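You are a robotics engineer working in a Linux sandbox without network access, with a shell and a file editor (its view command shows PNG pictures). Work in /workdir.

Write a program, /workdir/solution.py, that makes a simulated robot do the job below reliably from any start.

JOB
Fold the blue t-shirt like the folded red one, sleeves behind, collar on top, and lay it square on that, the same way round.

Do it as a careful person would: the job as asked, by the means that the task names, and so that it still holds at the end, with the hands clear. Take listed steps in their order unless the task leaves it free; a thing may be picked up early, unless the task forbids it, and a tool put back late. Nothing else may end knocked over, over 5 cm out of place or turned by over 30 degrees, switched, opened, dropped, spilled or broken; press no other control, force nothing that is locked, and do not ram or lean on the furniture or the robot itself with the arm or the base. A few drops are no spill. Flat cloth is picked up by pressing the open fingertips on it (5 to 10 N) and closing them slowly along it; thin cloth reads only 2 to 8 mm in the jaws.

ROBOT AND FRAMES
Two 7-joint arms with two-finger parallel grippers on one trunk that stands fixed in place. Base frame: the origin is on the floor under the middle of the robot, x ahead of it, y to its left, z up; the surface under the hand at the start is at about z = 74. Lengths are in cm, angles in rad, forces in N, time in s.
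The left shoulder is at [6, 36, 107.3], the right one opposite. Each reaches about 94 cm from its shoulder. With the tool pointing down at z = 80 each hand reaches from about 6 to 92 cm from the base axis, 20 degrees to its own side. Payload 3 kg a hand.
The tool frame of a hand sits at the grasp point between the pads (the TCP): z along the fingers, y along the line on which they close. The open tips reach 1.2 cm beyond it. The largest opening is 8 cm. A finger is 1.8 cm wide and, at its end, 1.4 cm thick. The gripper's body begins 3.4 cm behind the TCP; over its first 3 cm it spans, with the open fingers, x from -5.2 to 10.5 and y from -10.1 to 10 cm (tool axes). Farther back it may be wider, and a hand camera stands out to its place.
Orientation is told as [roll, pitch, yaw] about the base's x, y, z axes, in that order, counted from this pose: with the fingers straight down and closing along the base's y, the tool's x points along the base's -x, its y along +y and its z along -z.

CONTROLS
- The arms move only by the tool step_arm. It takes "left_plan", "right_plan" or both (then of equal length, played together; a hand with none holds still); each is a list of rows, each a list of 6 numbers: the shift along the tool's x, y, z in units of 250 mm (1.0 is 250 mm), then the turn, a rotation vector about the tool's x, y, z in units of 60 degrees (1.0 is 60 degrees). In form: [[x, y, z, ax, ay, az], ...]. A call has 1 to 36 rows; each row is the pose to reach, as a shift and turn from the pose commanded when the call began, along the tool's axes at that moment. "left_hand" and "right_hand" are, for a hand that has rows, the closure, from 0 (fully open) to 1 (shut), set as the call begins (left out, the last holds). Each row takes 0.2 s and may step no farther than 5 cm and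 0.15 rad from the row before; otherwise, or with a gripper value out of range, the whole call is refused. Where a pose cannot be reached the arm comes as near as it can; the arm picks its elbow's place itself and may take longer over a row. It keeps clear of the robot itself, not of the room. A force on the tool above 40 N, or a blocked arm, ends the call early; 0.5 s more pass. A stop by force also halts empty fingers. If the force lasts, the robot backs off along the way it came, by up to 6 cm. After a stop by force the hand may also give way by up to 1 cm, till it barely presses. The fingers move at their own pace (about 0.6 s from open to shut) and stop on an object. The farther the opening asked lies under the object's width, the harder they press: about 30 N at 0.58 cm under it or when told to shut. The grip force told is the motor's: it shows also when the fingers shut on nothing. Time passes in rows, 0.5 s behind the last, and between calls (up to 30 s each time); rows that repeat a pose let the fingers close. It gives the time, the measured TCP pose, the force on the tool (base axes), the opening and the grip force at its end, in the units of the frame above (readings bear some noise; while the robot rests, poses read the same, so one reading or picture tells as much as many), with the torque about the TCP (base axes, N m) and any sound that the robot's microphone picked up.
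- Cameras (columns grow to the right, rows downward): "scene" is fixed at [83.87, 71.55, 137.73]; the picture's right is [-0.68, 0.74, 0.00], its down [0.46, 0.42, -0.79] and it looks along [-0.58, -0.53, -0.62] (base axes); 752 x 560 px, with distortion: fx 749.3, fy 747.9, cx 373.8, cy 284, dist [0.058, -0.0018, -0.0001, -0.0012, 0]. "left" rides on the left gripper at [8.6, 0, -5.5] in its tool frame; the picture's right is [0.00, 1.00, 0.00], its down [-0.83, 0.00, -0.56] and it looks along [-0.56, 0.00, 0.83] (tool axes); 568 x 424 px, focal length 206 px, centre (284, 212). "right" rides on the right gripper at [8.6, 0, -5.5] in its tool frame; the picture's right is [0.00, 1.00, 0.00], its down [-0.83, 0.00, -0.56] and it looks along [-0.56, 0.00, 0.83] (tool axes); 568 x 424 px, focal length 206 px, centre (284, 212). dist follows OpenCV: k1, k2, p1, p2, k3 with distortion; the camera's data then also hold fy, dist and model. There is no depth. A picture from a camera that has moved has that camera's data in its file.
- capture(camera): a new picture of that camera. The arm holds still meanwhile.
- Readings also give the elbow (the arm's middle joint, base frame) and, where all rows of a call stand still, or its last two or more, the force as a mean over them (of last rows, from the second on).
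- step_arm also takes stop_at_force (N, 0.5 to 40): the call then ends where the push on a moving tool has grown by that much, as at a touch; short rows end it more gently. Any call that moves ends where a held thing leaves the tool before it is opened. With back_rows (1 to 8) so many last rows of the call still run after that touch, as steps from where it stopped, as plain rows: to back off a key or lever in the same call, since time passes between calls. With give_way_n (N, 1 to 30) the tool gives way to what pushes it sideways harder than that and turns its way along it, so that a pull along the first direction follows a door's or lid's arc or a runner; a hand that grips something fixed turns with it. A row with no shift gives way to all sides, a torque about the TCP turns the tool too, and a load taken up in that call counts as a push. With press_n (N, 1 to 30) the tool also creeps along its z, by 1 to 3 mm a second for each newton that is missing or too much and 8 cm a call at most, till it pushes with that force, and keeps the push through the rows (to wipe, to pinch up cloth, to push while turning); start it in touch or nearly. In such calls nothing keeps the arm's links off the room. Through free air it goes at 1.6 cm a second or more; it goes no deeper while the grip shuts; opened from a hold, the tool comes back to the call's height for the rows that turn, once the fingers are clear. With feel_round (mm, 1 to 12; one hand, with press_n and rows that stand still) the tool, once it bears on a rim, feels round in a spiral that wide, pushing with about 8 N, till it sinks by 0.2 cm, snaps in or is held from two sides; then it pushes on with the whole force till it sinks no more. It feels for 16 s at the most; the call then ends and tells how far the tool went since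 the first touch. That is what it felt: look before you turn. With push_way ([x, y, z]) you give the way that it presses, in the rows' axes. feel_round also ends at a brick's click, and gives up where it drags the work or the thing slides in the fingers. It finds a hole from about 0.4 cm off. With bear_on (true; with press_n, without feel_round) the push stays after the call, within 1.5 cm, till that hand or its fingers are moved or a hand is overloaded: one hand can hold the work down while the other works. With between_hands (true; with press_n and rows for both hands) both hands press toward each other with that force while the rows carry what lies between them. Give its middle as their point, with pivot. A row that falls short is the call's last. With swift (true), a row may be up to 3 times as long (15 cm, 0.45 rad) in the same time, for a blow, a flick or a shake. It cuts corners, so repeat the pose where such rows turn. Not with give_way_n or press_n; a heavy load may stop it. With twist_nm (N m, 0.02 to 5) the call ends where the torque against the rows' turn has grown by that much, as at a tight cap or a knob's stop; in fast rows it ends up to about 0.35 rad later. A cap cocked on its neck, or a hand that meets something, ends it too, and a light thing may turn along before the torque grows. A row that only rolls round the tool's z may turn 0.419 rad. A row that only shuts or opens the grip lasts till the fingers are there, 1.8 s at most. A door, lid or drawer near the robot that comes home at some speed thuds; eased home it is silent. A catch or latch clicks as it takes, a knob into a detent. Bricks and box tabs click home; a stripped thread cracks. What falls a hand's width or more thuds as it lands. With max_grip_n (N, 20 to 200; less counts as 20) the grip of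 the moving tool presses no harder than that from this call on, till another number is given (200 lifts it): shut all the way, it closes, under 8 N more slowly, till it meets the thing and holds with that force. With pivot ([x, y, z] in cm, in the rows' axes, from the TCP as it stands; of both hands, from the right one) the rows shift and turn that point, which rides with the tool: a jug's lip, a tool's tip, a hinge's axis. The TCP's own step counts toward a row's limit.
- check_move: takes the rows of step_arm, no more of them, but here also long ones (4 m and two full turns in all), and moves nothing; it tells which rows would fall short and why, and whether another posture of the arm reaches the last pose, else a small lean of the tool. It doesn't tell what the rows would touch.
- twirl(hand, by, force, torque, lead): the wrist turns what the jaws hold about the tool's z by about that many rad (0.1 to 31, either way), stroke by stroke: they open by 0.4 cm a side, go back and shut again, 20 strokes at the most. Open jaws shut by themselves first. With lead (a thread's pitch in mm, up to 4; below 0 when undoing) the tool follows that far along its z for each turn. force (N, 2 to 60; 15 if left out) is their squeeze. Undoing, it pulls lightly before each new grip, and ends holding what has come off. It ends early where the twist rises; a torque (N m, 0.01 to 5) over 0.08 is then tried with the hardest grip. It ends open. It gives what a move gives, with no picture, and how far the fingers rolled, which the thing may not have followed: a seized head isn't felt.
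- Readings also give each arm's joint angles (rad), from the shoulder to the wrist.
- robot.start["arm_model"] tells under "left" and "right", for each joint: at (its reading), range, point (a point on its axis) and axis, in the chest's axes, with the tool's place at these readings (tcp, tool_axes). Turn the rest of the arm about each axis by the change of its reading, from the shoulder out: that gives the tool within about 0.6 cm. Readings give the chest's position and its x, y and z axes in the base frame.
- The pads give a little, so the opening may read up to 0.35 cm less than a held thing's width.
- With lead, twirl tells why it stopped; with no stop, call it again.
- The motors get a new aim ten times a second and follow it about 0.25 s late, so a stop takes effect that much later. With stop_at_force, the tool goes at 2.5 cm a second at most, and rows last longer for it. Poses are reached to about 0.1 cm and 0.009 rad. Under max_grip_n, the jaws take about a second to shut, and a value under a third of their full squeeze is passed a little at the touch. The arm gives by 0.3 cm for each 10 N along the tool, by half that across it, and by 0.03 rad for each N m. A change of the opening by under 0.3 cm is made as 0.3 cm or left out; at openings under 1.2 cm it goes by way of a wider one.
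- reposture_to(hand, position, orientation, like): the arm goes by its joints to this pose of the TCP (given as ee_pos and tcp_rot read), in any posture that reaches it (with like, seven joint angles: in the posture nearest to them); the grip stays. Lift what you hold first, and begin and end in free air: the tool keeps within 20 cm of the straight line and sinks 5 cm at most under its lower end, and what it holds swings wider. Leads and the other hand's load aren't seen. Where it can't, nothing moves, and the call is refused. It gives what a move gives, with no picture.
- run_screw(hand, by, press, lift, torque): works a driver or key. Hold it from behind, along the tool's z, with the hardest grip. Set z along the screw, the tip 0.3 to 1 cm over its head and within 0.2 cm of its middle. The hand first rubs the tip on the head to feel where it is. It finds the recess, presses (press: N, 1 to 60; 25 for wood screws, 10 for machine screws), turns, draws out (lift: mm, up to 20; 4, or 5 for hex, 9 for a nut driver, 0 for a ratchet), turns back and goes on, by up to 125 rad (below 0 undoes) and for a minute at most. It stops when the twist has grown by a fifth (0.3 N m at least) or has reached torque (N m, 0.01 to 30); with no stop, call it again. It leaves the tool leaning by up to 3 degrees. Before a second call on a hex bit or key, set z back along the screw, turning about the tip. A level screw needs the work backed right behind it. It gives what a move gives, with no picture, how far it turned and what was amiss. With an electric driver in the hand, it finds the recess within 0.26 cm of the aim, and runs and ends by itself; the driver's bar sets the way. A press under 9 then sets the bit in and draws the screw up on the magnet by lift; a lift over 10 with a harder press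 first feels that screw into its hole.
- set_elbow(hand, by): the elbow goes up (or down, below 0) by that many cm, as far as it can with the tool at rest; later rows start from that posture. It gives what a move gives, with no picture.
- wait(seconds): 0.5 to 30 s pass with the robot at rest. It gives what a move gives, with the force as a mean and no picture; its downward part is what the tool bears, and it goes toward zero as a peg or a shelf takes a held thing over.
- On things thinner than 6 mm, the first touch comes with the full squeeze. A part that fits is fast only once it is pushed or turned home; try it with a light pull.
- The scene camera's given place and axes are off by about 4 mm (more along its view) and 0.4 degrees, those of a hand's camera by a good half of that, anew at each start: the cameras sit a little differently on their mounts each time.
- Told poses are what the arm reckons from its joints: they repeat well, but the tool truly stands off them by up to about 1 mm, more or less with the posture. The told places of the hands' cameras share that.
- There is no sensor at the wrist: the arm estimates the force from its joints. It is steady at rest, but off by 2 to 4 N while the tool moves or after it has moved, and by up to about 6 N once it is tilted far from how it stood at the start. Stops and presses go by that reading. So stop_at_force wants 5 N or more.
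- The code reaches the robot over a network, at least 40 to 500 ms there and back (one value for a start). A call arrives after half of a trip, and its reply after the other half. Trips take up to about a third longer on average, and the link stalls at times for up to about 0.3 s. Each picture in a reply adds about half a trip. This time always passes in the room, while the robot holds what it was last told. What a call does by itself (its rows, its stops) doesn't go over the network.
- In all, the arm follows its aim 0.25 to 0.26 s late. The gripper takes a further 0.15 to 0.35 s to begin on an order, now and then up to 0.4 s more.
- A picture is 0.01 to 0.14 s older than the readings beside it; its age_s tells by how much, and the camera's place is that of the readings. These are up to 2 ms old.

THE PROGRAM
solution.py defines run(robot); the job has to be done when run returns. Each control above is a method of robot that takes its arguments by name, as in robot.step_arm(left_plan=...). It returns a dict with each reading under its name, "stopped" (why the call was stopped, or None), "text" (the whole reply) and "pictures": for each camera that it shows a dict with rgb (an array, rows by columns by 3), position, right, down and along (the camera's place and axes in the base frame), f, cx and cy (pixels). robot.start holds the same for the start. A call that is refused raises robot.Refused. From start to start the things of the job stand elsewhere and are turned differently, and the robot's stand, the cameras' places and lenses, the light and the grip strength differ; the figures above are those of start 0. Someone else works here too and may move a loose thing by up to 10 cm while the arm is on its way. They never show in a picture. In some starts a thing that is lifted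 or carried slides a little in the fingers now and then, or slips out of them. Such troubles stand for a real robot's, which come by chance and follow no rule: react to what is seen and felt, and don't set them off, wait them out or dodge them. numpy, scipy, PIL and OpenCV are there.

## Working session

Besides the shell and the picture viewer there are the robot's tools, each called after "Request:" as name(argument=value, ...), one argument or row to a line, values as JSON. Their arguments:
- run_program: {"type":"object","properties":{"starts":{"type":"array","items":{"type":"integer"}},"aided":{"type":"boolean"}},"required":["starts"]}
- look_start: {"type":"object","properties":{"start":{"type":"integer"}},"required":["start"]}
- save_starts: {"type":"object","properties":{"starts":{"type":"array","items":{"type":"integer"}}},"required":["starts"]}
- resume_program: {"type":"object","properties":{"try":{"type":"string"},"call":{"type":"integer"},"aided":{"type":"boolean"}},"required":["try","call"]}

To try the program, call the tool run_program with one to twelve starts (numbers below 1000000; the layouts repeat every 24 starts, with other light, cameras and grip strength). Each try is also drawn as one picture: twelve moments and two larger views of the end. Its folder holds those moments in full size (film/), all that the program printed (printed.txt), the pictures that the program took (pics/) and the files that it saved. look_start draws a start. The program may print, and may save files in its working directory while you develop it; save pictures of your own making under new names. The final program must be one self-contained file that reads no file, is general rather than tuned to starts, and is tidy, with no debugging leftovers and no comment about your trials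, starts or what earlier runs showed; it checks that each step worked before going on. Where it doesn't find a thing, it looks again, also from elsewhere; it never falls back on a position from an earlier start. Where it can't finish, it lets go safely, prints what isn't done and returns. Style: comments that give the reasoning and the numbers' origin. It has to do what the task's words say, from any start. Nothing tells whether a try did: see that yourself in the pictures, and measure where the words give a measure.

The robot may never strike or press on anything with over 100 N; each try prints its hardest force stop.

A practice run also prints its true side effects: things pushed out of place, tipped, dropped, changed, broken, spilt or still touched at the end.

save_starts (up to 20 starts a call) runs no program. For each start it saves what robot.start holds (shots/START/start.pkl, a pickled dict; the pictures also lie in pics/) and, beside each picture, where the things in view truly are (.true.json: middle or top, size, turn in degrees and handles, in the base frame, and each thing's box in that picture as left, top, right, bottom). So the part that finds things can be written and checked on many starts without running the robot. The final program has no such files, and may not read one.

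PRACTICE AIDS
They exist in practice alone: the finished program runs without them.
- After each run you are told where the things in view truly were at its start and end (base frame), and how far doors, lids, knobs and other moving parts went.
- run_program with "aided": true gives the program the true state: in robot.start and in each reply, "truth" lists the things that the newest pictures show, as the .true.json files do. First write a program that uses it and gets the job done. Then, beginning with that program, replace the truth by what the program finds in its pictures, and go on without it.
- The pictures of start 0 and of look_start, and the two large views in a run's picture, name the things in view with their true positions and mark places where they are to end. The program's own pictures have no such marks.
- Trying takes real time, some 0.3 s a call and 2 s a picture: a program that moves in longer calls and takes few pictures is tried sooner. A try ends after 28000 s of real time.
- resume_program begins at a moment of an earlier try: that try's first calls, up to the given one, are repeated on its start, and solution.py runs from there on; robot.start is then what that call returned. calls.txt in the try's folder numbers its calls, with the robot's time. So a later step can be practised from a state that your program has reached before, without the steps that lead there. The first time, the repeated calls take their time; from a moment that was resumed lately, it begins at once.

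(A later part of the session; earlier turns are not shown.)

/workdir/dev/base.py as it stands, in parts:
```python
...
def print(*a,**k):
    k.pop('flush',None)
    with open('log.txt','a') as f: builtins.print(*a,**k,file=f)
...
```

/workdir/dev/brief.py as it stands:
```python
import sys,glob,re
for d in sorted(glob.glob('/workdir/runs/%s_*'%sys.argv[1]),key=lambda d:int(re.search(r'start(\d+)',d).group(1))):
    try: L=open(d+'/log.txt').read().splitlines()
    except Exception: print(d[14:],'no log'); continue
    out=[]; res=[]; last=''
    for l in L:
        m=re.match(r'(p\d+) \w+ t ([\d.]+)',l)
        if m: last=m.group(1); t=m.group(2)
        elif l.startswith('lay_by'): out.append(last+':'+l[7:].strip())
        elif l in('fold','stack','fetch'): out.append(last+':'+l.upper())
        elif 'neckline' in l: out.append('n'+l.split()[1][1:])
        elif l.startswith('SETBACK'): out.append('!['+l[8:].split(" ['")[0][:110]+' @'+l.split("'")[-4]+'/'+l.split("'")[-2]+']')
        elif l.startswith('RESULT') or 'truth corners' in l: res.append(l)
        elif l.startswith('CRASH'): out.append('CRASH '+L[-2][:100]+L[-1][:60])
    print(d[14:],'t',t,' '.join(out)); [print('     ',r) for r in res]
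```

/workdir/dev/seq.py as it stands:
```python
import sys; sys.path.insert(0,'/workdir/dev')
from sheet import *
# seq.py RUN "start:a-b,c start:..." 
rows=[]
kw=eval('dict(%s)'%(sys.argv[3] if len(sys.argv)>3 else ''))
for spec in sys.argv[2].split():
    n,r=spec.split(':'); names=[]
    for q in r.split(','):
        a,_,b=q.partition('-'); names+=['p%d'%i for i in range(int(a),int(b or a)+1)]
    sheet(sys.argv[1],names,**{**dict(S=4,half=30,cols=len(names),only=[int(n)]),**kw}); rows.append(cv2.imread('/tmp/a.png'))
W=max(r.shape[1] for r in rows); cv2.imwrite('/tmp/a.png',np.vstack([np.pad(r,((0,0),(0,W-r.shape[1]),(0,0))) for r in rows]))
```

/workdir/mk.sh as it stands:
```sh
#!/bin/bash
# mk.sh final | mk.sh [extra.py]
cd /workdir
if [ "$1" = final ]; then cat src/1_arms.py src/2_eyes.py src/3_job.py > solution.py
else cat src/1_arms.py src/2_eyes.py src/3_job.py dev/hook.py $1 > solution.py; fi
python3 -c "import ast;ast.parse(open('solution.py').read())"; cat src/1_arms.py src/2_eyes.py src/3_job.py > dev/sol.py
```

Request:
run_program(
  starts=[95,80,60,72,71,52,54,58,59,61,63,69],
  aided=true,
)

```text
start 95: the program ran to its end; ended at 357 s after 158 calls; force stops 0; side effects: none; picture: runs/057_start95/film.png
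truly, at the start (base frame, cm): blue t-shirt middle [72.4, 11.5, 76.8], its own corners (two of the hem, then the upper outer ends) [[67.6, 9.7, 74.2], [71.1, 14.7, 74.2], [67.9, 17.7, 75.0], [72.0, 4.6, 74.1]], the middle of its top edge [78.6, 11.8, 75.5], 20% lying open; folded red t-shirt middle [78.7, -26.3, 77.1], turned -87.0 degrees; folded cream t-shirt middle [79.9, -25.8, 75.0], turned -89.0 degrees
truly, at the end (base frame, cm): blue t-shirt middle [78.0, -26.6, 79.4], its own corners (two of the hem, then the upper outer ends) [[87.9, -20.0, 78.9], [87.4, -33.8, 78.9], [83.3, -27.3, 78.8], [81.6, -26.6, 79.4]], the middle of its top edge [89.4, -25.2, 78.3], 29% lying open
Setback: the shirt hangs by its middle
Done: the blue shirt lies folded on the red one.

start 80: the program ran to its end; ended at 342 s after 159 calls; force stops 0; side effects: none; picture: runs/057_start80/film.png
truly, at the start (base frame, cm): blue t-shirt middle [68.9, 18.3, 76.8], its own corners (two of the hem, then the upper outer ends) [[65.6, 14.3, 74.2], [66.2, 20.5, 74.2], [62.0, 21.5, 75.0], [72.0, 12.1, 74.1]], the middle of its top edge [74.2, 21.7, 75.5], 20% lying open; folded red t-shirt middle [63.1, -24.1, 77.1], turned -75.0 degrees; folded cream t-shirt middle [64.1, -22.9, 75.0], turned -77.0 degrees
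truly, at the end (base frame, cm): blue t-shirt middle [63.1, -24.1, 79.4], its own corners (two of the hem, then the upper outer ends) [[70.4, -17.1, 78.6], [71.5, -27.7, 79.3], [66.6, -24.6, 79.5], [69.5, -24.2, 79.5]], the middle of its top edge [74.0, -20.1, 78.3], 29% lying open; folded red t-shirt middle [63.1, -24.1, 77.1], turned -75.0 degrees; folded cream t-shirt middle [64.1, -22.9, 75.0], turned -77.0 degrees; small power bank middle [53.8, -63.0, 75.1], turned -85.0 degrees
Setback: the shirt hangs by its middle
Done: the blue shirt lies folded on the red one.

start 60: the program ran to its end; ended at 471 s after 201 calls; force stops 0; side effects: none; picture: runs/057_start60/film.png
truly, at the start (base frame, cm): blue t-shirt middle [66.1, -3.4, 76.8], its own corners (two of the hem, then the upper outer ends) [[61.9, -6.3, 74.2], [64.1, -0.5, 74.2], [60.3, 1.6, 75.0], [67.4, -10.1, 74.1]], the middle of its top edge [72.1, -1.5, 75.5], 20% lying open; folded red t-shirt middle [74.7, -28.1, 77.1], turned -113.0 degrees; folded cream t-shirt middle [75.6, -27.7, 75.0], turned -115.0 degrees
truly, at the end (base frame, cm): blue t-shirt middle [73.7, -27.7, 79.4], its own corners (two of the hem, then the upper outer ends) [[84.8, -23.2, 78.6], [77.6, -35.7, 79.0], [77.8, -31.0, 78.2], [77.8, -30.5, 80.1]], the middle of its top edge [84.4, -32.8, 78.3], 29% lying open; folded red t-shirt middle [74.7, -28.1, 77.1], turned -113.0 degrees
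Setback: the shirt hangs by its middle
Setback: the left hand has no cloth in it
Done: the blue shirt lies folded on the red one.

start 72: the program ran to its end; ended at 266 s after 125 calls; force stops 0; side effects: none; picture: runs/057_start72/film.png
truly, at the start (base frame, cm): blue t-shirt middle [57.7, 33.6, 76.8], its own corners (two of the hem, then the upper outer ends) [[53.1, 31.4, 74.2], [56.1, 36.7, 74.2], [52.7, 39.4, 75.0], [57.9, 26.7, 74.1]], the middle of its top edge [63.9, 34.5, 75.5], 20% lying open; folded red t-shirt middle [63.0, -2.3, 77.1], turned -63.0 degrees; folded cream t-shirt middle [63.7, -1.9, 75.0], turned -65.0 degrees
truly, at the end (base frame, cm): blue t-shirt middle [61.5, -4.8, 79.2], its own corners (two of the hem, then the upper outer ends) [[65.3, 6.2, 78.7], [69.7, -5.8, 78.9], [66.8, -0.7, 79.0], [67.8, -5.2, 79.6]], the middle of its top edge [72.2, 0.2, 78.3], 31% lying open; small power bank middle [38.8, -48.0, 75.1], turned -85.0 degrees; ink cartridge box middle [52.8, -47.0, 76.4], turned -6.0 degrees; travel mouse middle [46.8, -58.5, 75.6], turned -98.0 degrees; webcam box middle [59.8, -57.5, 76.5], turned -84.0 degrees
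Done: the blue shirt lies folded on the red one.

start 71: the program ran to its end; ended at 594 s after 220 calls; force stops 0; side effects: none; picture: runs/057_start71/film.png
truly, at the start (base frame, cm): blue t-shirt middle [72.4, 11.4, 76.8], its own corners (two of the hem, then the upper outer ends) [[67.6, 9.7, 74.2], [71.1, 14.7, 74.2], [67.9, 17.7, 75.0], [72.0, 4.6, 74.1]], the middle of its top edge [78.6, 11.7, 75.5], 20% lying open; folded red t-shirt middle [78.7, -26.4, 77.1], turned -87.0 degrees; folded cream t-shirt middle [79.8, -25.8, 75.0], turned -89.0 degrees
truly, at the end (base frame, cm): blue t-shirt middle [69.0, 16.6, 74.8], its own corners (two of the hem, then the upper outer ends) [[46.9, 9.1, 74.4], [47.3, 22.1, 74.2], [81.2, 24.6, 74.1], [82.8, 14.0, 77.0]], the middle of its top edge [87.7, 21.4, 74.5], 69% lying open; folded red t-shirt middle [78.7, -26.4, 77.1], turned -87.0 degrees; folded cream t-shirt middle [79.8, -25.8, 75.0], turned -89.0 degrees
The shirt has to be done again: its collar does not show in the middle

start 52: the program ran to its end; ended at 515 s after 240 calls; force stops 0; side effects: none; picture: runs/057_start52/film.png
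truly, at the start (base frame, cm): blue t-shirt middle [68.9, -3.3, 76.8], its own corners (two of the hem, then the upper outer ends) [[64.5, -6.0, 74.2], [67.0, -0.4, 74.2], [63.4, 2.0, 75.0], [69.8, -10.2, 74.1]], the middle of its top edge [75.0, -1.9, 75.5], 21% lying open; folded red t-shirt middle [60.8, -30.1, 77.1], turned -68.0 degrees; folded cream t-shirt middle [61.6, -29.3, 75.0], turned -71.0 degrees
truly, at the end (base frame, cm): blue t-shirt middle [60.7, -30.5, 79.4], its own corners (two of the hem, then the upper outer ends) [[67.0, -24.8, 78.3], [69.8, -32.4, 78.7], [64.4, -28.1, 79.5], [65.3, -32.8, 80.3]], the middle of its top edge [71.0, -26.3, 78.3], 28% lying open; folded red t-shirt middle [60.8, -30.2, 77.1], turned -68.0 degrees; folded cream t-shirt middle [61.6, -29.3, 75.0], turned -71.0 degrees
Setback: the first side did not fold under cleanly
Done: the blue shirt lies folded on the red one.

start 54: the program ran to its end; ended at 404 s after 169 calls; force stops 0; side effects: none; picture: runs/057_start54/film.png
truly, at the start (base frame, cm): blue t-shirt middle [60.2, 5.6, 76.8], its own corners (two of the hem, then the upper outer ends) [[56.9, 1.7, 74.2], [57.5, 7.8, 74.2], [53.3, 8.9, 75.0], [63.2, -0.7, 74.1]], the middle of its top edge [65.5, 8.9, 75.5], 20% lying open; folded red t-shirt middle [59.9, -25.6, 77.1], turned -91.0 degrees; folded cream t-shirt middle [60.9, -25.4, 75.0], turned -94.0 degrees
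truly, at the end (base frame, cm): blue t-shirt middle [58.7, -25.3, 79.3], its own corners (two of the hem, then the upper outer ends) [[66.4, -22.9, 79.2], [64.7, -29.3, 79.0], [64.6, -27.0, 79.3], [64.2, -25.1, 79.1]], the middle of its top edge [70.3, -24.6, 78.3], 29% lying open; folded red t-shirt middle [59.9, -25.6, 77.1], turned -91.0 degrees; folded cream t-shirt middle [60.9, -25.4, 75.0], turned -94.0 degrees
Done: the blue shirt lies folded on the red one.

start 58: the program ran to its end; ended at 259 s after 124 calls; force stops 0; side effects: none; picture: runs/057_start58/film.png
truly, at the start (base frame, cm): blue t-shirt middle [66.2, 1.9, 76.8], its own corners (two of the hem, then the upper outer ends) [[61.7, -0.5, 74.2], [64.5, 5.0, 74.2], [61.0, 7.5, 75.0], [66.7, -5.0, 74.1]], the middle of its top edge [72.4, 3.0, 75.5], 20% lying open; folded red t-shirt middle [53.5, -25.6, 77.1], turned -63.0 degrees; folded cream t-shirt middle [54.2, -25.1, 75.0], turned -65.0 degrees
truly, at the end (base frame, cm): blue t-shirt middle [53.0, -25.5, 79.4], its own corners (two of the hem, then the upper outer ends) [[56.5, -17.1, 79.2], [60.7, -26.4, 79.0], [57.3, -24.6, 78.3], [58.9, -20.7, 78.7]], the middle of its top edge [64.1, -20.1, 77.8], 32% lying open; folded red t-shirt middle [53.5, -25.6, 77.1], turned -63.0 degrees; folded cream t-shirt middle [54.2, -25.1, 75.0], turned -65.0 degrees
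Done: the blue shirt lies folded on the red one.

start 59: the program ran to its end; ended at 303 s after 139 calls; force stops 0; side effects: none; picture: runs/057_start59/film.png
truly, at the start (base frame, cm): blue t-shirt middle [64.8, 3.3, 76.8], its own corners (two of the hem, then the upper outer ends) [[62.5, -1.3, 74.2], [61.6, 4.8, 74.2], [57.3, 4.8, 75.0], [69.2, -2.0, 74.1]], the middle of its top edge [69.1, 7.8, 75.5], 20% lying open; folded red t-shirt middle [64.7, -31.8, 77.1], turned -116.0 degrees; folded cream t-shirt middle [65.6, -31.4, 75.0], turned -119.0 degrees
truly, at the end (base frame, cm): blue t-shirt middle [64.4, -31.4, 79.2], its own corners (two of the hem, then the upper outer ends) [[75.9, -28.4, 78.9], [70.9, -36.8, 78.7], [68.4, -33.2, 78.7], [68.7, -35.3, 79.9]], the middle of its top edge [74.8, -36.7, 78.3], 29% lying open; folded red t-shirt middle [64.7, -31.8, 77.1], turned -116.0 degrees; folded cream t-shirt middle [65.6, -31.4, 75.0], turned -119.0 degrees
Done: the blue shirt lies folded on the red one.

start 61: the program ran to its end; ended at 250 s after 124 calls; force stops 0; side effects: none; picture: runs/057_start61/film.png
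truly, at the start (base frame, cm): blue t-shirt middle [68.0, 6.3, 76.8], its own corners (two of the hem, then the upper outer ends) [[64.7, 2.4, 74.2], [65.3, 8.5, 74.2], [61.1, 9.5, 75.0], [71.0, 0.1, 74.1]], the middle of its top edge [73.3, 9.6, 75.5], 20% lying open; folded red t-shirt middle [57.7, -33.5, 77.1], turned -59.0 degrees; folded cream t-shirt middle [58.3, -33.0, 75.0], turned -62.0 degrees
truly, at the end (base frame, cm): blue t-shirt middle [56.5, -34.2, 79.3], its own corners (two of the hem, then the upper outer ends) [[60.0, -26.4, 79.4], [63.4, -32.1, 79.1], [60.3, -30.2, 79.6], [61.5, -32.8, 79.6]], the middle of its top edge [66.2, -28.4, 78.3], 31% lying open; folded red t-shirt middle [57.7, -33.5, 77.1], turned -59.0 degrees; folded cream t-shirt middle [58.3, -33.0, 75.0], turned -62.0 degrees
Done: the blue shirt lies folded on the red one.

start 63: the program ran to its end; ended at 357 s after 167 calls; force stops 0; side effects: none; picture: runs/057_start63/film.png
truly, at the start (base frame, cm): blue t-shirt middle [66.2, 9.2, 76.8], its own corners (two of the hem, then the upper outer ends) [[64.1, 4.5, 74.2], [63.0, 10.6, 74.2], [58.7, 10.4, 75.0], [70.9, 4.1, 74.1]], the middle of its top edge [70.4, 13.9, 75.5], 20% lying open; folded red t-shirt middle [55.9, -23.1, 77.1], turned -64.0 degrees; folded cream t-shirt middle [56.6, -22.6, 75.0], turned -66.0 degrees
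truly, at the end (base frame, cm): blue t-shirt middle [55.3, -22.8, 79.3], its own corners (two of the hem, then the upper outer ends) [[59.3, -12.3, 79.0], [63.5, -23.2, 79.1], [59.2, -17.2, 78.8], [61.5, -21.9, 79.6]], the middle of its top edge [65.7, -17.0, 78.3], 30% lying open; folded red t-shirt middle [55.9, -23.1, 77.1], turned -64.0 degrees; folded cream t-shirt middle [56.6, -22.6, 75.0], turned -66.0 degrees
Done: the blue shirt lies folded on the red one.

start 69: the program ran to its end; ended at 470 s after 195 calls; force stops 1, the hardest at 40 N; side effects: none; picture: runs/057_start69/film.png
truly, at the start (base frame, cm): blue t-shirt middle [64.7, 4.1, 76.8], its own corners (two of the hem, then the upper outer ends) [[60.4, 1.3, 74.2], [62.8, 7.0, 74.2], [59.1, 9.3, 75.0], [65.8, -2.7, 74.1]], the middle of its top edge [70.8, 5.7, 75.5], 20% lying open; folded red t-shirt middle [69.5, -20.1, 77.1], turned -110.0 degrees; folded cream t-shirt middle [70.4, -19.9, 75.0], turned -112.0 degrees
truly, at the end (base frame, cm): blue t-shirt middle [69.1, -19.9, 79.4], its own corners (two of the hem, then the upper outer ends) [[76.8, -18.6, 78.4], [75.7, -27.8, 78.8], [74.3, -20.9, 78.7], [74.6, -23.7, 80.0]], the middle of its top edge [80.2, -23.5, 78.3], 30% lying open; folded red t-shirt middle [69.5, -20.1, 77.1], turned -110.0 degrees; folded cream t-shirt middle [70.4, -19.9, 75.0], turned -112.0 degrees
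Setback: stopped in row 1 (left hand): the force on the tool passed its limit at 40 N (the readings are from after the stop); the commanded pose is now the measured one
Setback: the left hand has no cloth in it
Done: the blue shirt lies folded on the red one.
```

```bash
cd /workdir; python3 dev/brief.py 057 | cut -c1-330 | sed 's/truth corners.*top/top/' | tr '\n' '~' | sed 's/~        top/ top/g' | tr '~' '\n'; grep -h "trailed_tip" runs/057*/log.txt | awk '{printf "%s ",$NF}'; echo; grep -B5 -A2 "SETBACK stopped" runs/057_start69/log.txt | cut -c1-260; grep -B4 "SETBACK the first" runs/057_start52/log.txt | cut -c1-230; python3 dev/sheet.py 057 end "cols=6,S=9,half=16,z=79.2"
```

```text
057_start52 t 507.2 p4:ends p8:ends p11:hem n.105 p13:FOLD ![the first side did not fold under cleanly @run/fold] p15:corners p16:corners p18:ends p21:hem n.075 p23:FOLD p25:STACK n.100 n.111
      RESULT [] u -10.94 11.61 v -9.7 9.05 w [16.9, 18.5, 18.7] fill 0.9 red 0.0 top 82.6
      RESULT [] u -10.99 11.61 v -9.87 9.13 w [17.8, 18.7, 19.0] fill 0.91 red 0.0 top 81.1
057_start54 t 394.1 p4:ends p7:corners p8:corners p8:hem p9:corners p10:hem n.128 p12:FOLD p14:STACK n.070 n.092
      RESULT [] u -12.27 11.73 v -9.25 10.0 w [18.5, 19.2, 18.8] fill 0.93 red 0.0 top 82.2
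      RESULT [] u -12.52 11.48 v -9.25 10.25 w [18.8, 19.2, 19.0] fill 0.92 red 0.0 top 81.2
057_start58 t 251.3 p4:ends p7:hem n.072 p9:FOLD p11:STACK n.099 n.098
      RESULT [] u -11.81 12.18 v -9.77 11.43 w [18.1, 19.8, 20.9] fill 0.87 red 0.0 top 81.8
      RESULT [] u -11.92 12.18 v -9.88 11.43 w [18.4, 20.0, 21.0] fill 0.88 red 0.0 top 81.1
057_start59 t 292.5 p4:ends p7:corners p8:hem n.082 p10:FOLD p12:STACK n.123 n.109
      RESULT [] u -11.6 12.01 v -9.6 10.47 w [18.2, 19.0, 19.8] fill 0.9 red 0.0 top 81.9
      RESULT [] u -11.59 12.13 v -9.48 10.69 w [18.7, 19.1, 19.9] fill 0.89 red 0.0 top 81.9
057_start60 t 461.3 p4:ends ![the shirt hangs by its middle @spread/lay_by_ends] p7:ends ![the left hand has no cloth in it @pinch/check_hold] p9:ends p12:corners p13:corners p14:corners p15:hem n.087 p17:FOLD p19:STACK n.082 n.093
      RESULT [] u -11.59 11.44 v -9.7 10.21 w [17.8, 19.5, 19.6] fill 0.9 red 0.0 top 82.5
      RESULT [] u -11.87 11.67 v -9.75 10.03 w [18.2, 19.2, 19.5] fill 0.9 red 0.0 top 81.5
057_start61 t 242.6 p4:ends p7:hem n.091 p9:FOLD p11:STACK n.088 n.088
      RESULT [] u -12.81 11.03 v -10.26 10.36 w [19.0, 20.0, 20.5] fill 0.91 red 0.0 top 82.4
      RESULT [] u -12.88 10.9 v -10.53 10.5 w [19.6, 20.5, 21.0] fill 0.91 red 0.0 top 81.3
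057_start63 t 349.3 p4:ends p7:corners p8:corners p8:hem p9:corners p10:hem n.106 p12:FOLD p14:STACK n.091 n.100
      RESULT [] u -11.52 12.4 v -9.34 10.57 w [17.3, 19.1, 19.7] fill 0.88 red 0.0 top 81.9
      RESULT [] u -11.52 12.63 v -9.45 10.45 w [17.9, 19.2, 19.7] fill 0.89 red 0.0 top 81.1
057_start69 t 460.0 p4:ends ![stopped in row 1 (left hand): the force on the tool passed its limit at 40 N (the readings are from after the  @pinch/go] p6:ends ![the left hand has no cloth in it @lay_by_ends/check_hold] p8:ends p11:corners p12:corners p13:corners p14:hem n.117 p16:FOLD p18:STACK n.084 n.100
      RESULT [] u -11.51 11.97 v -9.84 10.63 w [18.3, 19.8, 20.2] fill 0.9 red 0.0 top 82.1
      RESULT [] u -11.51 12.05 v -9.76 10.4 w [18.6, 19.6, 19.9] fill 0.91 red 0.0 top 81.3
057_start71 t 559.3 p4:ends p7:hem n.065 p9:FOLD p11:STACK n.032 p14:FETCH p17:ends p20:corners p21:corners p22:hem p23:corners p23:hem p24:corners p24:hem p25:corners p25:hem CRASH RuntimeError: time limit
      RESULT ['its collar does not show in the middle'] u -11.26 10.77 v -9.4 9.26 w [17.0, 17.8, 18.3] fill 0.91 red 0.0 top 82.4
057_start72 t 257.7 p4:ends p7:hem n.089 p9:FOLD p11:STACK n.097 n.104
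      RESULT [] u -12.31 11.84 v -10.73 9.95 w [18.3, 20.2, 20.7] fill 0.89 red 0.0 top 81.7
      RESULT [] u -12.53 11.28 v -10.84 10.29 w [18.7, 20.5, 21.0] fill 0.89 red 0.0 top 81.0
057_start80 t 333.1 p4:ends ![the shirt hangs by its middle @spread/lay_by_ends] p7:ends p10:corners p11:hem n.068 p13:FOLD p15:STACK n.102 n.116
      RESULT [] u -11.27 11.64 v -9.44 10.27 w [17.5, 18.9, 19.6] fill 0.88 red 0.0 top 82.2
      RESULT [] u -11.06 11.67 v -9.51 10.34 w [17.9, 19.1, 19.7] fill 0.9 red 0.0 top 81.1
057_start95 t 346.8 p4:ends ![the shirt hangs by its middle @spread/lay_by_ends] p7:ends p10:corners p11:hem n.074 p13:FOLD p15:STACK n.062 n.095
      RESULT [] u -11.19 12.07 v -10.38 8.56 w [17.5, 18.9, 18.5] fill 0.9 red 0.0 top 83.1
      RESULT [] u -11.55 12.07 v -10.41 9.2 w [17.8, 19.5, 19.0] fill 0.89 red 0.0 top 81.7
32.73 33.62 28.63 29.06 29.44 30.56 31.06 31.62 35.76 36.87 32.61 35.02 22.4 31.58 32.17 36.31 37.32 28.78 29.8 34.61 34.93 35.05 36.3 25.9 26.38 34.83 36.47 23.43 39.02 38.49 24.21 34.43 35.4 
   survey 34.5 58.75 [69.6, -20.3] -18.43 22.65 18.71 hem [43.3, 18.2]
p3 left t 20.4 top 81.1 own [[60.4, 1.3, 74.2], [62.8, 7.0, 74.2], [59.1, 9.3, 75.0], [65.8, -2.7, 74.1]] neck [70.8, 5.7, 75.5]
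   fit [72.9, -9.2] -15.93 area 299.94 stray 0.88 hem/col/sides/sh [0.0, 0.1, 0.0, 0.0, 0.8, 0.0]
p4 left t 22.1 top 81.1 own [[60.4, 1.3, 74.2], [62.8, 7.0, 74.2], [59.1, 9.3, 75.0], [65.8, -2.7, 74.1]] neck [70.8, 5.7, 75.5]
lay_by_ends
SETBACK stopped in row 1 (left hand): the force on the tool passed its limit at 40 N (the readings are from after the stop); the commanded pose is now the measured one ['lay_by_ends', 'pinch', 'go']
   at L[65.4, -6.2, 75.2] y-115 l[0, 0] w0.32 R[42.0, -36.0, 106.0] y0 l[0, 0] w7.99 elbow [31.6, 18.4, 117.31] F [-0.5, -0.2, 0.9] [0.1, 0.8, -0.2]
set_down
   pinch L[80.6, 10.3, 75.7] y2 l[17, 1] w0.34 R[49.0, 9.2, 75.7] y2 l[19, 1] w0.29
p14 left t 189.1 top 76.7 own [[43.4, 27.4, 74.2], [44.8, 10.0, 74.2], [75.9, 18.7, 74.1], [72.7, 32.5, 74.1]] neck [85.0, 16.8, 75.2]
   folded -1 8.39
   L [12.5, 18.4, 19.6, 20.4, 15.6, 15.8, 16.0, 15.8, 15.4, 15.3] R [5.4, 5.6, 5.7, 6.1, 6.1, 6.4, 6.5, 6.8, 7.4, 8.0] origin [86.6, 14.3] -0.96 end 42.74
SETBACK the first side did not fold under cleanly ['_run_code', '<module>', 'run', 'run', 'fold']
```

View /tmp/a.png

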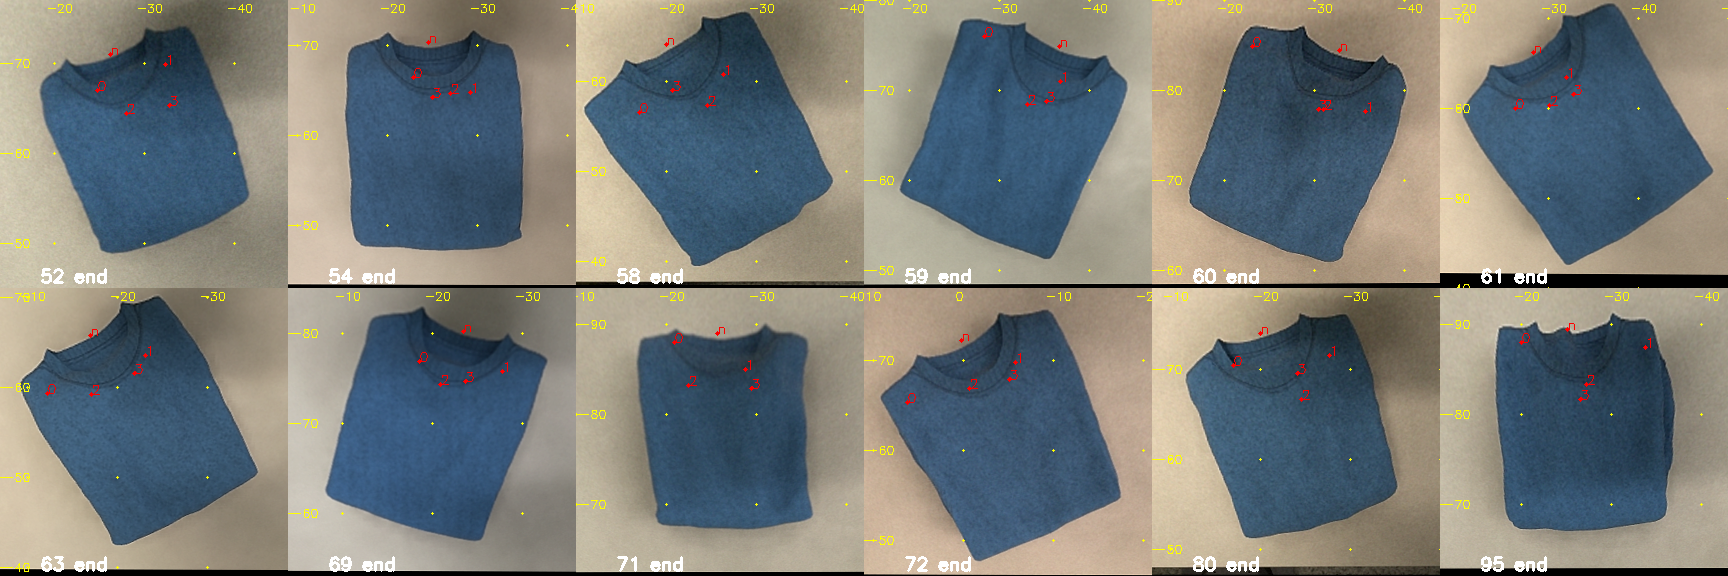

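```bash
cd /workdir && sed -n 9,18p runs/057_start69/calls.txt; cat > dev/x14.py <<'E'
def run(robot):
    s = robot.start
    show = lambda r: print(r['clock'], r['stopped'], r['left_ee_pos'], r['left_tcp_rot'], r['left_ft_force'], r['left_width'], r['left_joint angles'], r['text'][:0])
    show(s)
    r = robot.step_arm(left_plan=[[0] * 6] * 8, press_n=6); show(r); print([l for l in r['text'].splitlines() if 'press' in l or 'push' in l])
    r = robot.wait(seconds=0.5); show(r)
    for c in (0.6, 0.75, 0.85, 1.0):
        r = robot.step_arm(left_plan=[[0] * 6], left_hand=c); show(r)
E
./mk.sh dev/x14.py; grep -h "pinch L" runs/05[567]*/log.txt | grep "R\[42" | sed 's/ R\[.*//; s/.*, \(7[0-9.]*\)\]/\1/' | tr '\n' ';'
```

```text
9 20.4 s reposture_to
10 20.6 s capture
11 22.1 s reposture_to
12 22.4 s capture
13 26.1 s reposture_to
14 27.6 s step_arm
15 30.0 s step_arm
16 31.8 s step_arm
17 33.8 s step_arm
18 35.0 s step_arm
76.1 y-6 l[0, 0] w0.49;75.8 y20 l[7, -6] w0.39;76.1 y25 l[0, 0] w0.47;76.0 y22 l[0, 0] w0.46;75.7 y-51 l[0, 0] w0.38;75.9 y-2 l[22, -1] w0.38;75.8 y0 l[0, 0] w0.46;76.0 y21 l[0, 0] w0.43;75.9 y38 l[0, 0] w0.59;76.0 y9 l[0, 0] w0.54;76.0 y26 l[0, 0] w0.58;75.8 y-29 l[0, 0] w0.38;75.4 y-190 l[0, 0] w0.26;76.0 y16 l[0, 0] w0.74;76.0 y2 l[0, 0] w0.44;76.0 y-2 l[0, 0] w0.46;76.0 y-6 l[0, 0] w0.49;76.5 y12 l[0, 0] w0.44;75.6 y-1 l[6, 0] w0.70;76.2 y1 l[0, 0] w0.51;76.0 y26 l[0, 0] w0.45;76.2 y-1 l[0, 0] w0.56;76.3 y30 l[0, 0] w0.52;76.0 y-4 l[0, 0] w0.76;76.0 y15 l[0, 0] w0.46;75.9 y15 l[4, 1] w0.62;75.9 y22 l[0, 0] w0.46;75.6 y16 l[0, 0] w0.24;75.6 y0 l[6, 0] w0.46;76.0 y-8 l[0, 0] w0.48;76.0 y51 l[9, -2] w0.42;75.7 y1 l[12, 1] w0.36;76.0 y0 l[0, 0] w0.64;76.0 y24 l[0, 0] w0.64;76.3 y-1 l[0, 0] w0.76;76.0 y2 l[12, 1] w0.61;76.5 y-10 l[0, 0] w0.72;76.0 y-27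 l[0, 0] w0.61;75.8 y22 l[0, 0] w0.65;75.9 y1 l[0, 0] w0.59;75.8 y33 l[0, 0] w0.50;76.3 y-2 l[0, 0] w0.43;76.2 y-66 l[1, 0] w0.18;76.0 y21 l[0, 0] w0.42;76.0 y42 l[0, 0] w0.60;76.3 y-53 l[0, 0] w0.14;75.8 y31 l[0, 0] w0.50;76.0 y-8 l[0, 0] w0.42;76.4 y-106 l[0, 0] w0.19;76.2 y1 l[0, 0] w0.42;75.5 y-136 l[0, 0] w0.36;76.7 y-1 l[0, 0] w0.43;76.9 y-42 l[0, 0] w0.36;76.4 y-1 l[0, 0] w0.75;75.8 y-11 l[0, 0] w0.31;
```

Request:
resume_program(
  try="057_start69",
  call=14,
  aided=true,
)

```text
start 69: the program ran to its end; ended at 42 s after 6 calls; force stops 1, the hardest at 40 N; side effects: wash tee is still touched; picture: runs/058_start69/film.png
truly, at the start (base frame, cm): blue t-shirt middle [64.7, 4.1, 76.8], its own corners (two of the hem, then the upper outer ends) [[60.4, 1.3, 74.2], [62.8, 7.0, 74.2], [59.1, 9.3, 75.0], [65.8, -2.7, 74.1]], the middle of its top edge [70.8, 5.7, 75.5], 20% lying open; folded red t-shirt middle [69.5, -20.1, 77.1], turned -110.0 degrees; folded cream t-shirt middle [70.4, -19.9, 75.0], turned -112.0 degrees
truly, at the end (base frame, cm): blue t-shirt middle [64.7, 4.1, 76.8], its own corners (two of the hem, then the upper outer ends) [[60.4, 1.3, 74.2], [62.8, 7.0, 74.2], [59.1, 9.3, 75.0], [65.7, -2.9, 74.1]], the middle of its top edge [70.8, 5.7, 75.6], 20% lying open; folded cream t-shirt middle [70.4, -19.9, 75.0], turned -112.0 degrees; folded red t-shirt middle [69.5, -20.1, 77.1], turned -110.0 degrees
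27.6 None [65.37, -6.22, 76.73] [0.003, -0.003, -2.011] [0.1, -0.4, -0.5] 4.39 [0.593, 0.972, 0.031, 1.374, -0.033, 0.794, -1.377] 
30.0 None [65.4, -6.24, 75.21] [0.0, -0.002, -2.011] [-0.3, 0.9, 4.2] 4.43 [0.593, 1.005, 0.033, 1.353, -0.037, 0.784, -1.375] 
[]
31.3 None [65.4, -6.24, 75.21] [0.0, -0.002, -2.011] [-0.3, 1.0, 4.2] 4.43 [0.593, 1.005, 0.033, 1.353, -0.037, 0.784, -1.375] 
32.9 None [65.42, -6.27, 75.21] [0.0, -0.002, -2.011] [1.6, -1.3, 4.5] 3.1 [0.593, 1.007, 0.031, 1.349, -0.037, 0.785, -1.375] 
34.1 stopped in row 1 (left hand): the force on the tool passed its limit at 40 N (the readings are from after the stop); the commanded pose is now the measured one [65.42, -6.26, 75.21] [-0.004, 0.002, -2.009] [-0.2, 0.4, 2.0] 1.76 [0.595, 1.009, 0.031, 1.346, -0.038, 0.792, -1.372] 
35.9 None [65.4, -6.28, 75.22] [-0.002, 0.002, -2.009] [1.1, -0.5, -0.1] 1.08 [0.595, 1.009, 0.031, 1.346, -0.038, 0.791, -1.372] 
41.7 None [65.41, -6.28, 75.22] [-0.002, 0.002, -2.009] [1.0, -0.6, 0.1] 0.4 [0.595, 1.009, 0.031, 1.346, -0.038, 0.791, -1.372]
```

```bash
cd /workdir && sed -n '/^p22/,/CRASH/p' runs/057_start71/log.txt | cut -c1-190; python3 dev/seq.py 057 "71:22-25 52:13,14" "S=4.5,half=32"
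```

```text
p22 left t 435.4 top 78.6 own [[74.6, -4.5, 74.5], [62.1, 1.2, 74.2], [76.5, 16.1, 74.1], [68.5, 21.5, 75.0]] neck [81.2, 34.0, 75.0]
   fit [94.6, 30.7] 51.59 area 669.75 stray 0.0 hem/col/sides/sh [0.5, 0.0, 1.0, 0.0, 0.2, 0.0]
   hem [56.8, 6.8] [82.3, -7.7] [0.5, 0.9]
lay_by_hem
   pinch L[59.6, 7.4, 75.5] y-74 l[0, 0] w0.30 R[81.6, -5.0, 75.8] y30 l[14, 0] w0.27
   hang 28.55
p23 left t 479.1 top 78.1 own [[47.1, 11.1, 74.5], [47.7, 24.9, 74.2], [80.8, 25.0, 74.1], [82.9, 15.2, 77.0]] neck [87.6, 20.3, 74.5]
   fit [90.3, 16.0] -2.59 area 1018.06 stray 0.0 hem/col/sides/sh [0.9, 0.0, 0.7, 0.6, 0.0, 0.0]
lay_by_corners
   hem [48.8, 32.7] [47.5, 4.0] [1.0, -0.0]
lay_by_hem
   pinch L[50.7, 30.6, 75.5] y-137 l[0, 0] w0.34 R[49.6, 6.0, 75.5] y-32 l[0, 0] w0.34
   hang 25.76
p24 left t 519.9 top 78.6 own [[47.7, 9.1, 74.5], [47.5, 22.7, 74.2], [81.7, 24.8, 74.1], [83.2, 15.0, 76.9]] neck [87.7, 20.7, 74.6]
   fit [90.3, 16.9] 1.28 area 1010.88 stray 0.0 hem/col/sides/sh [0.9, 0.0, 0.4, 0.6, 0.0, 0.0]
lay_by_corners
   hem [48.1, 30.4] [48.1, 2.6] [1.0, 0.0]
lay_by_hem
   pinch L[50.1, 28.4, 75.4] y-134 l[0, 0] w0.34 R[50.2, 4.7, 75.5] y134 l[0, 0] w0.30
   hang 25.21
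p25 left t 559.3 top 78.5 own [[47.1, 10.7, 74.3], [47.6, 23.6, 74.2], [81.5, 24.9, 74.1], [82.7, 15.2, 76.9]] neck [87.5, 21.3, 74.5]
   fit [90.0, 16.8] -0.13 area 1019.88 stray 0.0 hem/col/sides/sh [0.9, 0.0, 0.6, 0.6, 0.0, 0.0]
lay_by_corners
lay_by_hem
   pinch L[50.3, 29.7, 75.5] y-134 l[0, 0] w0.34 R[50.6, 6.0, 75.5] y135 l[0, 0] w0.30
   hang 25.61
CRASH .stack(job.fold(job.spread()))
```

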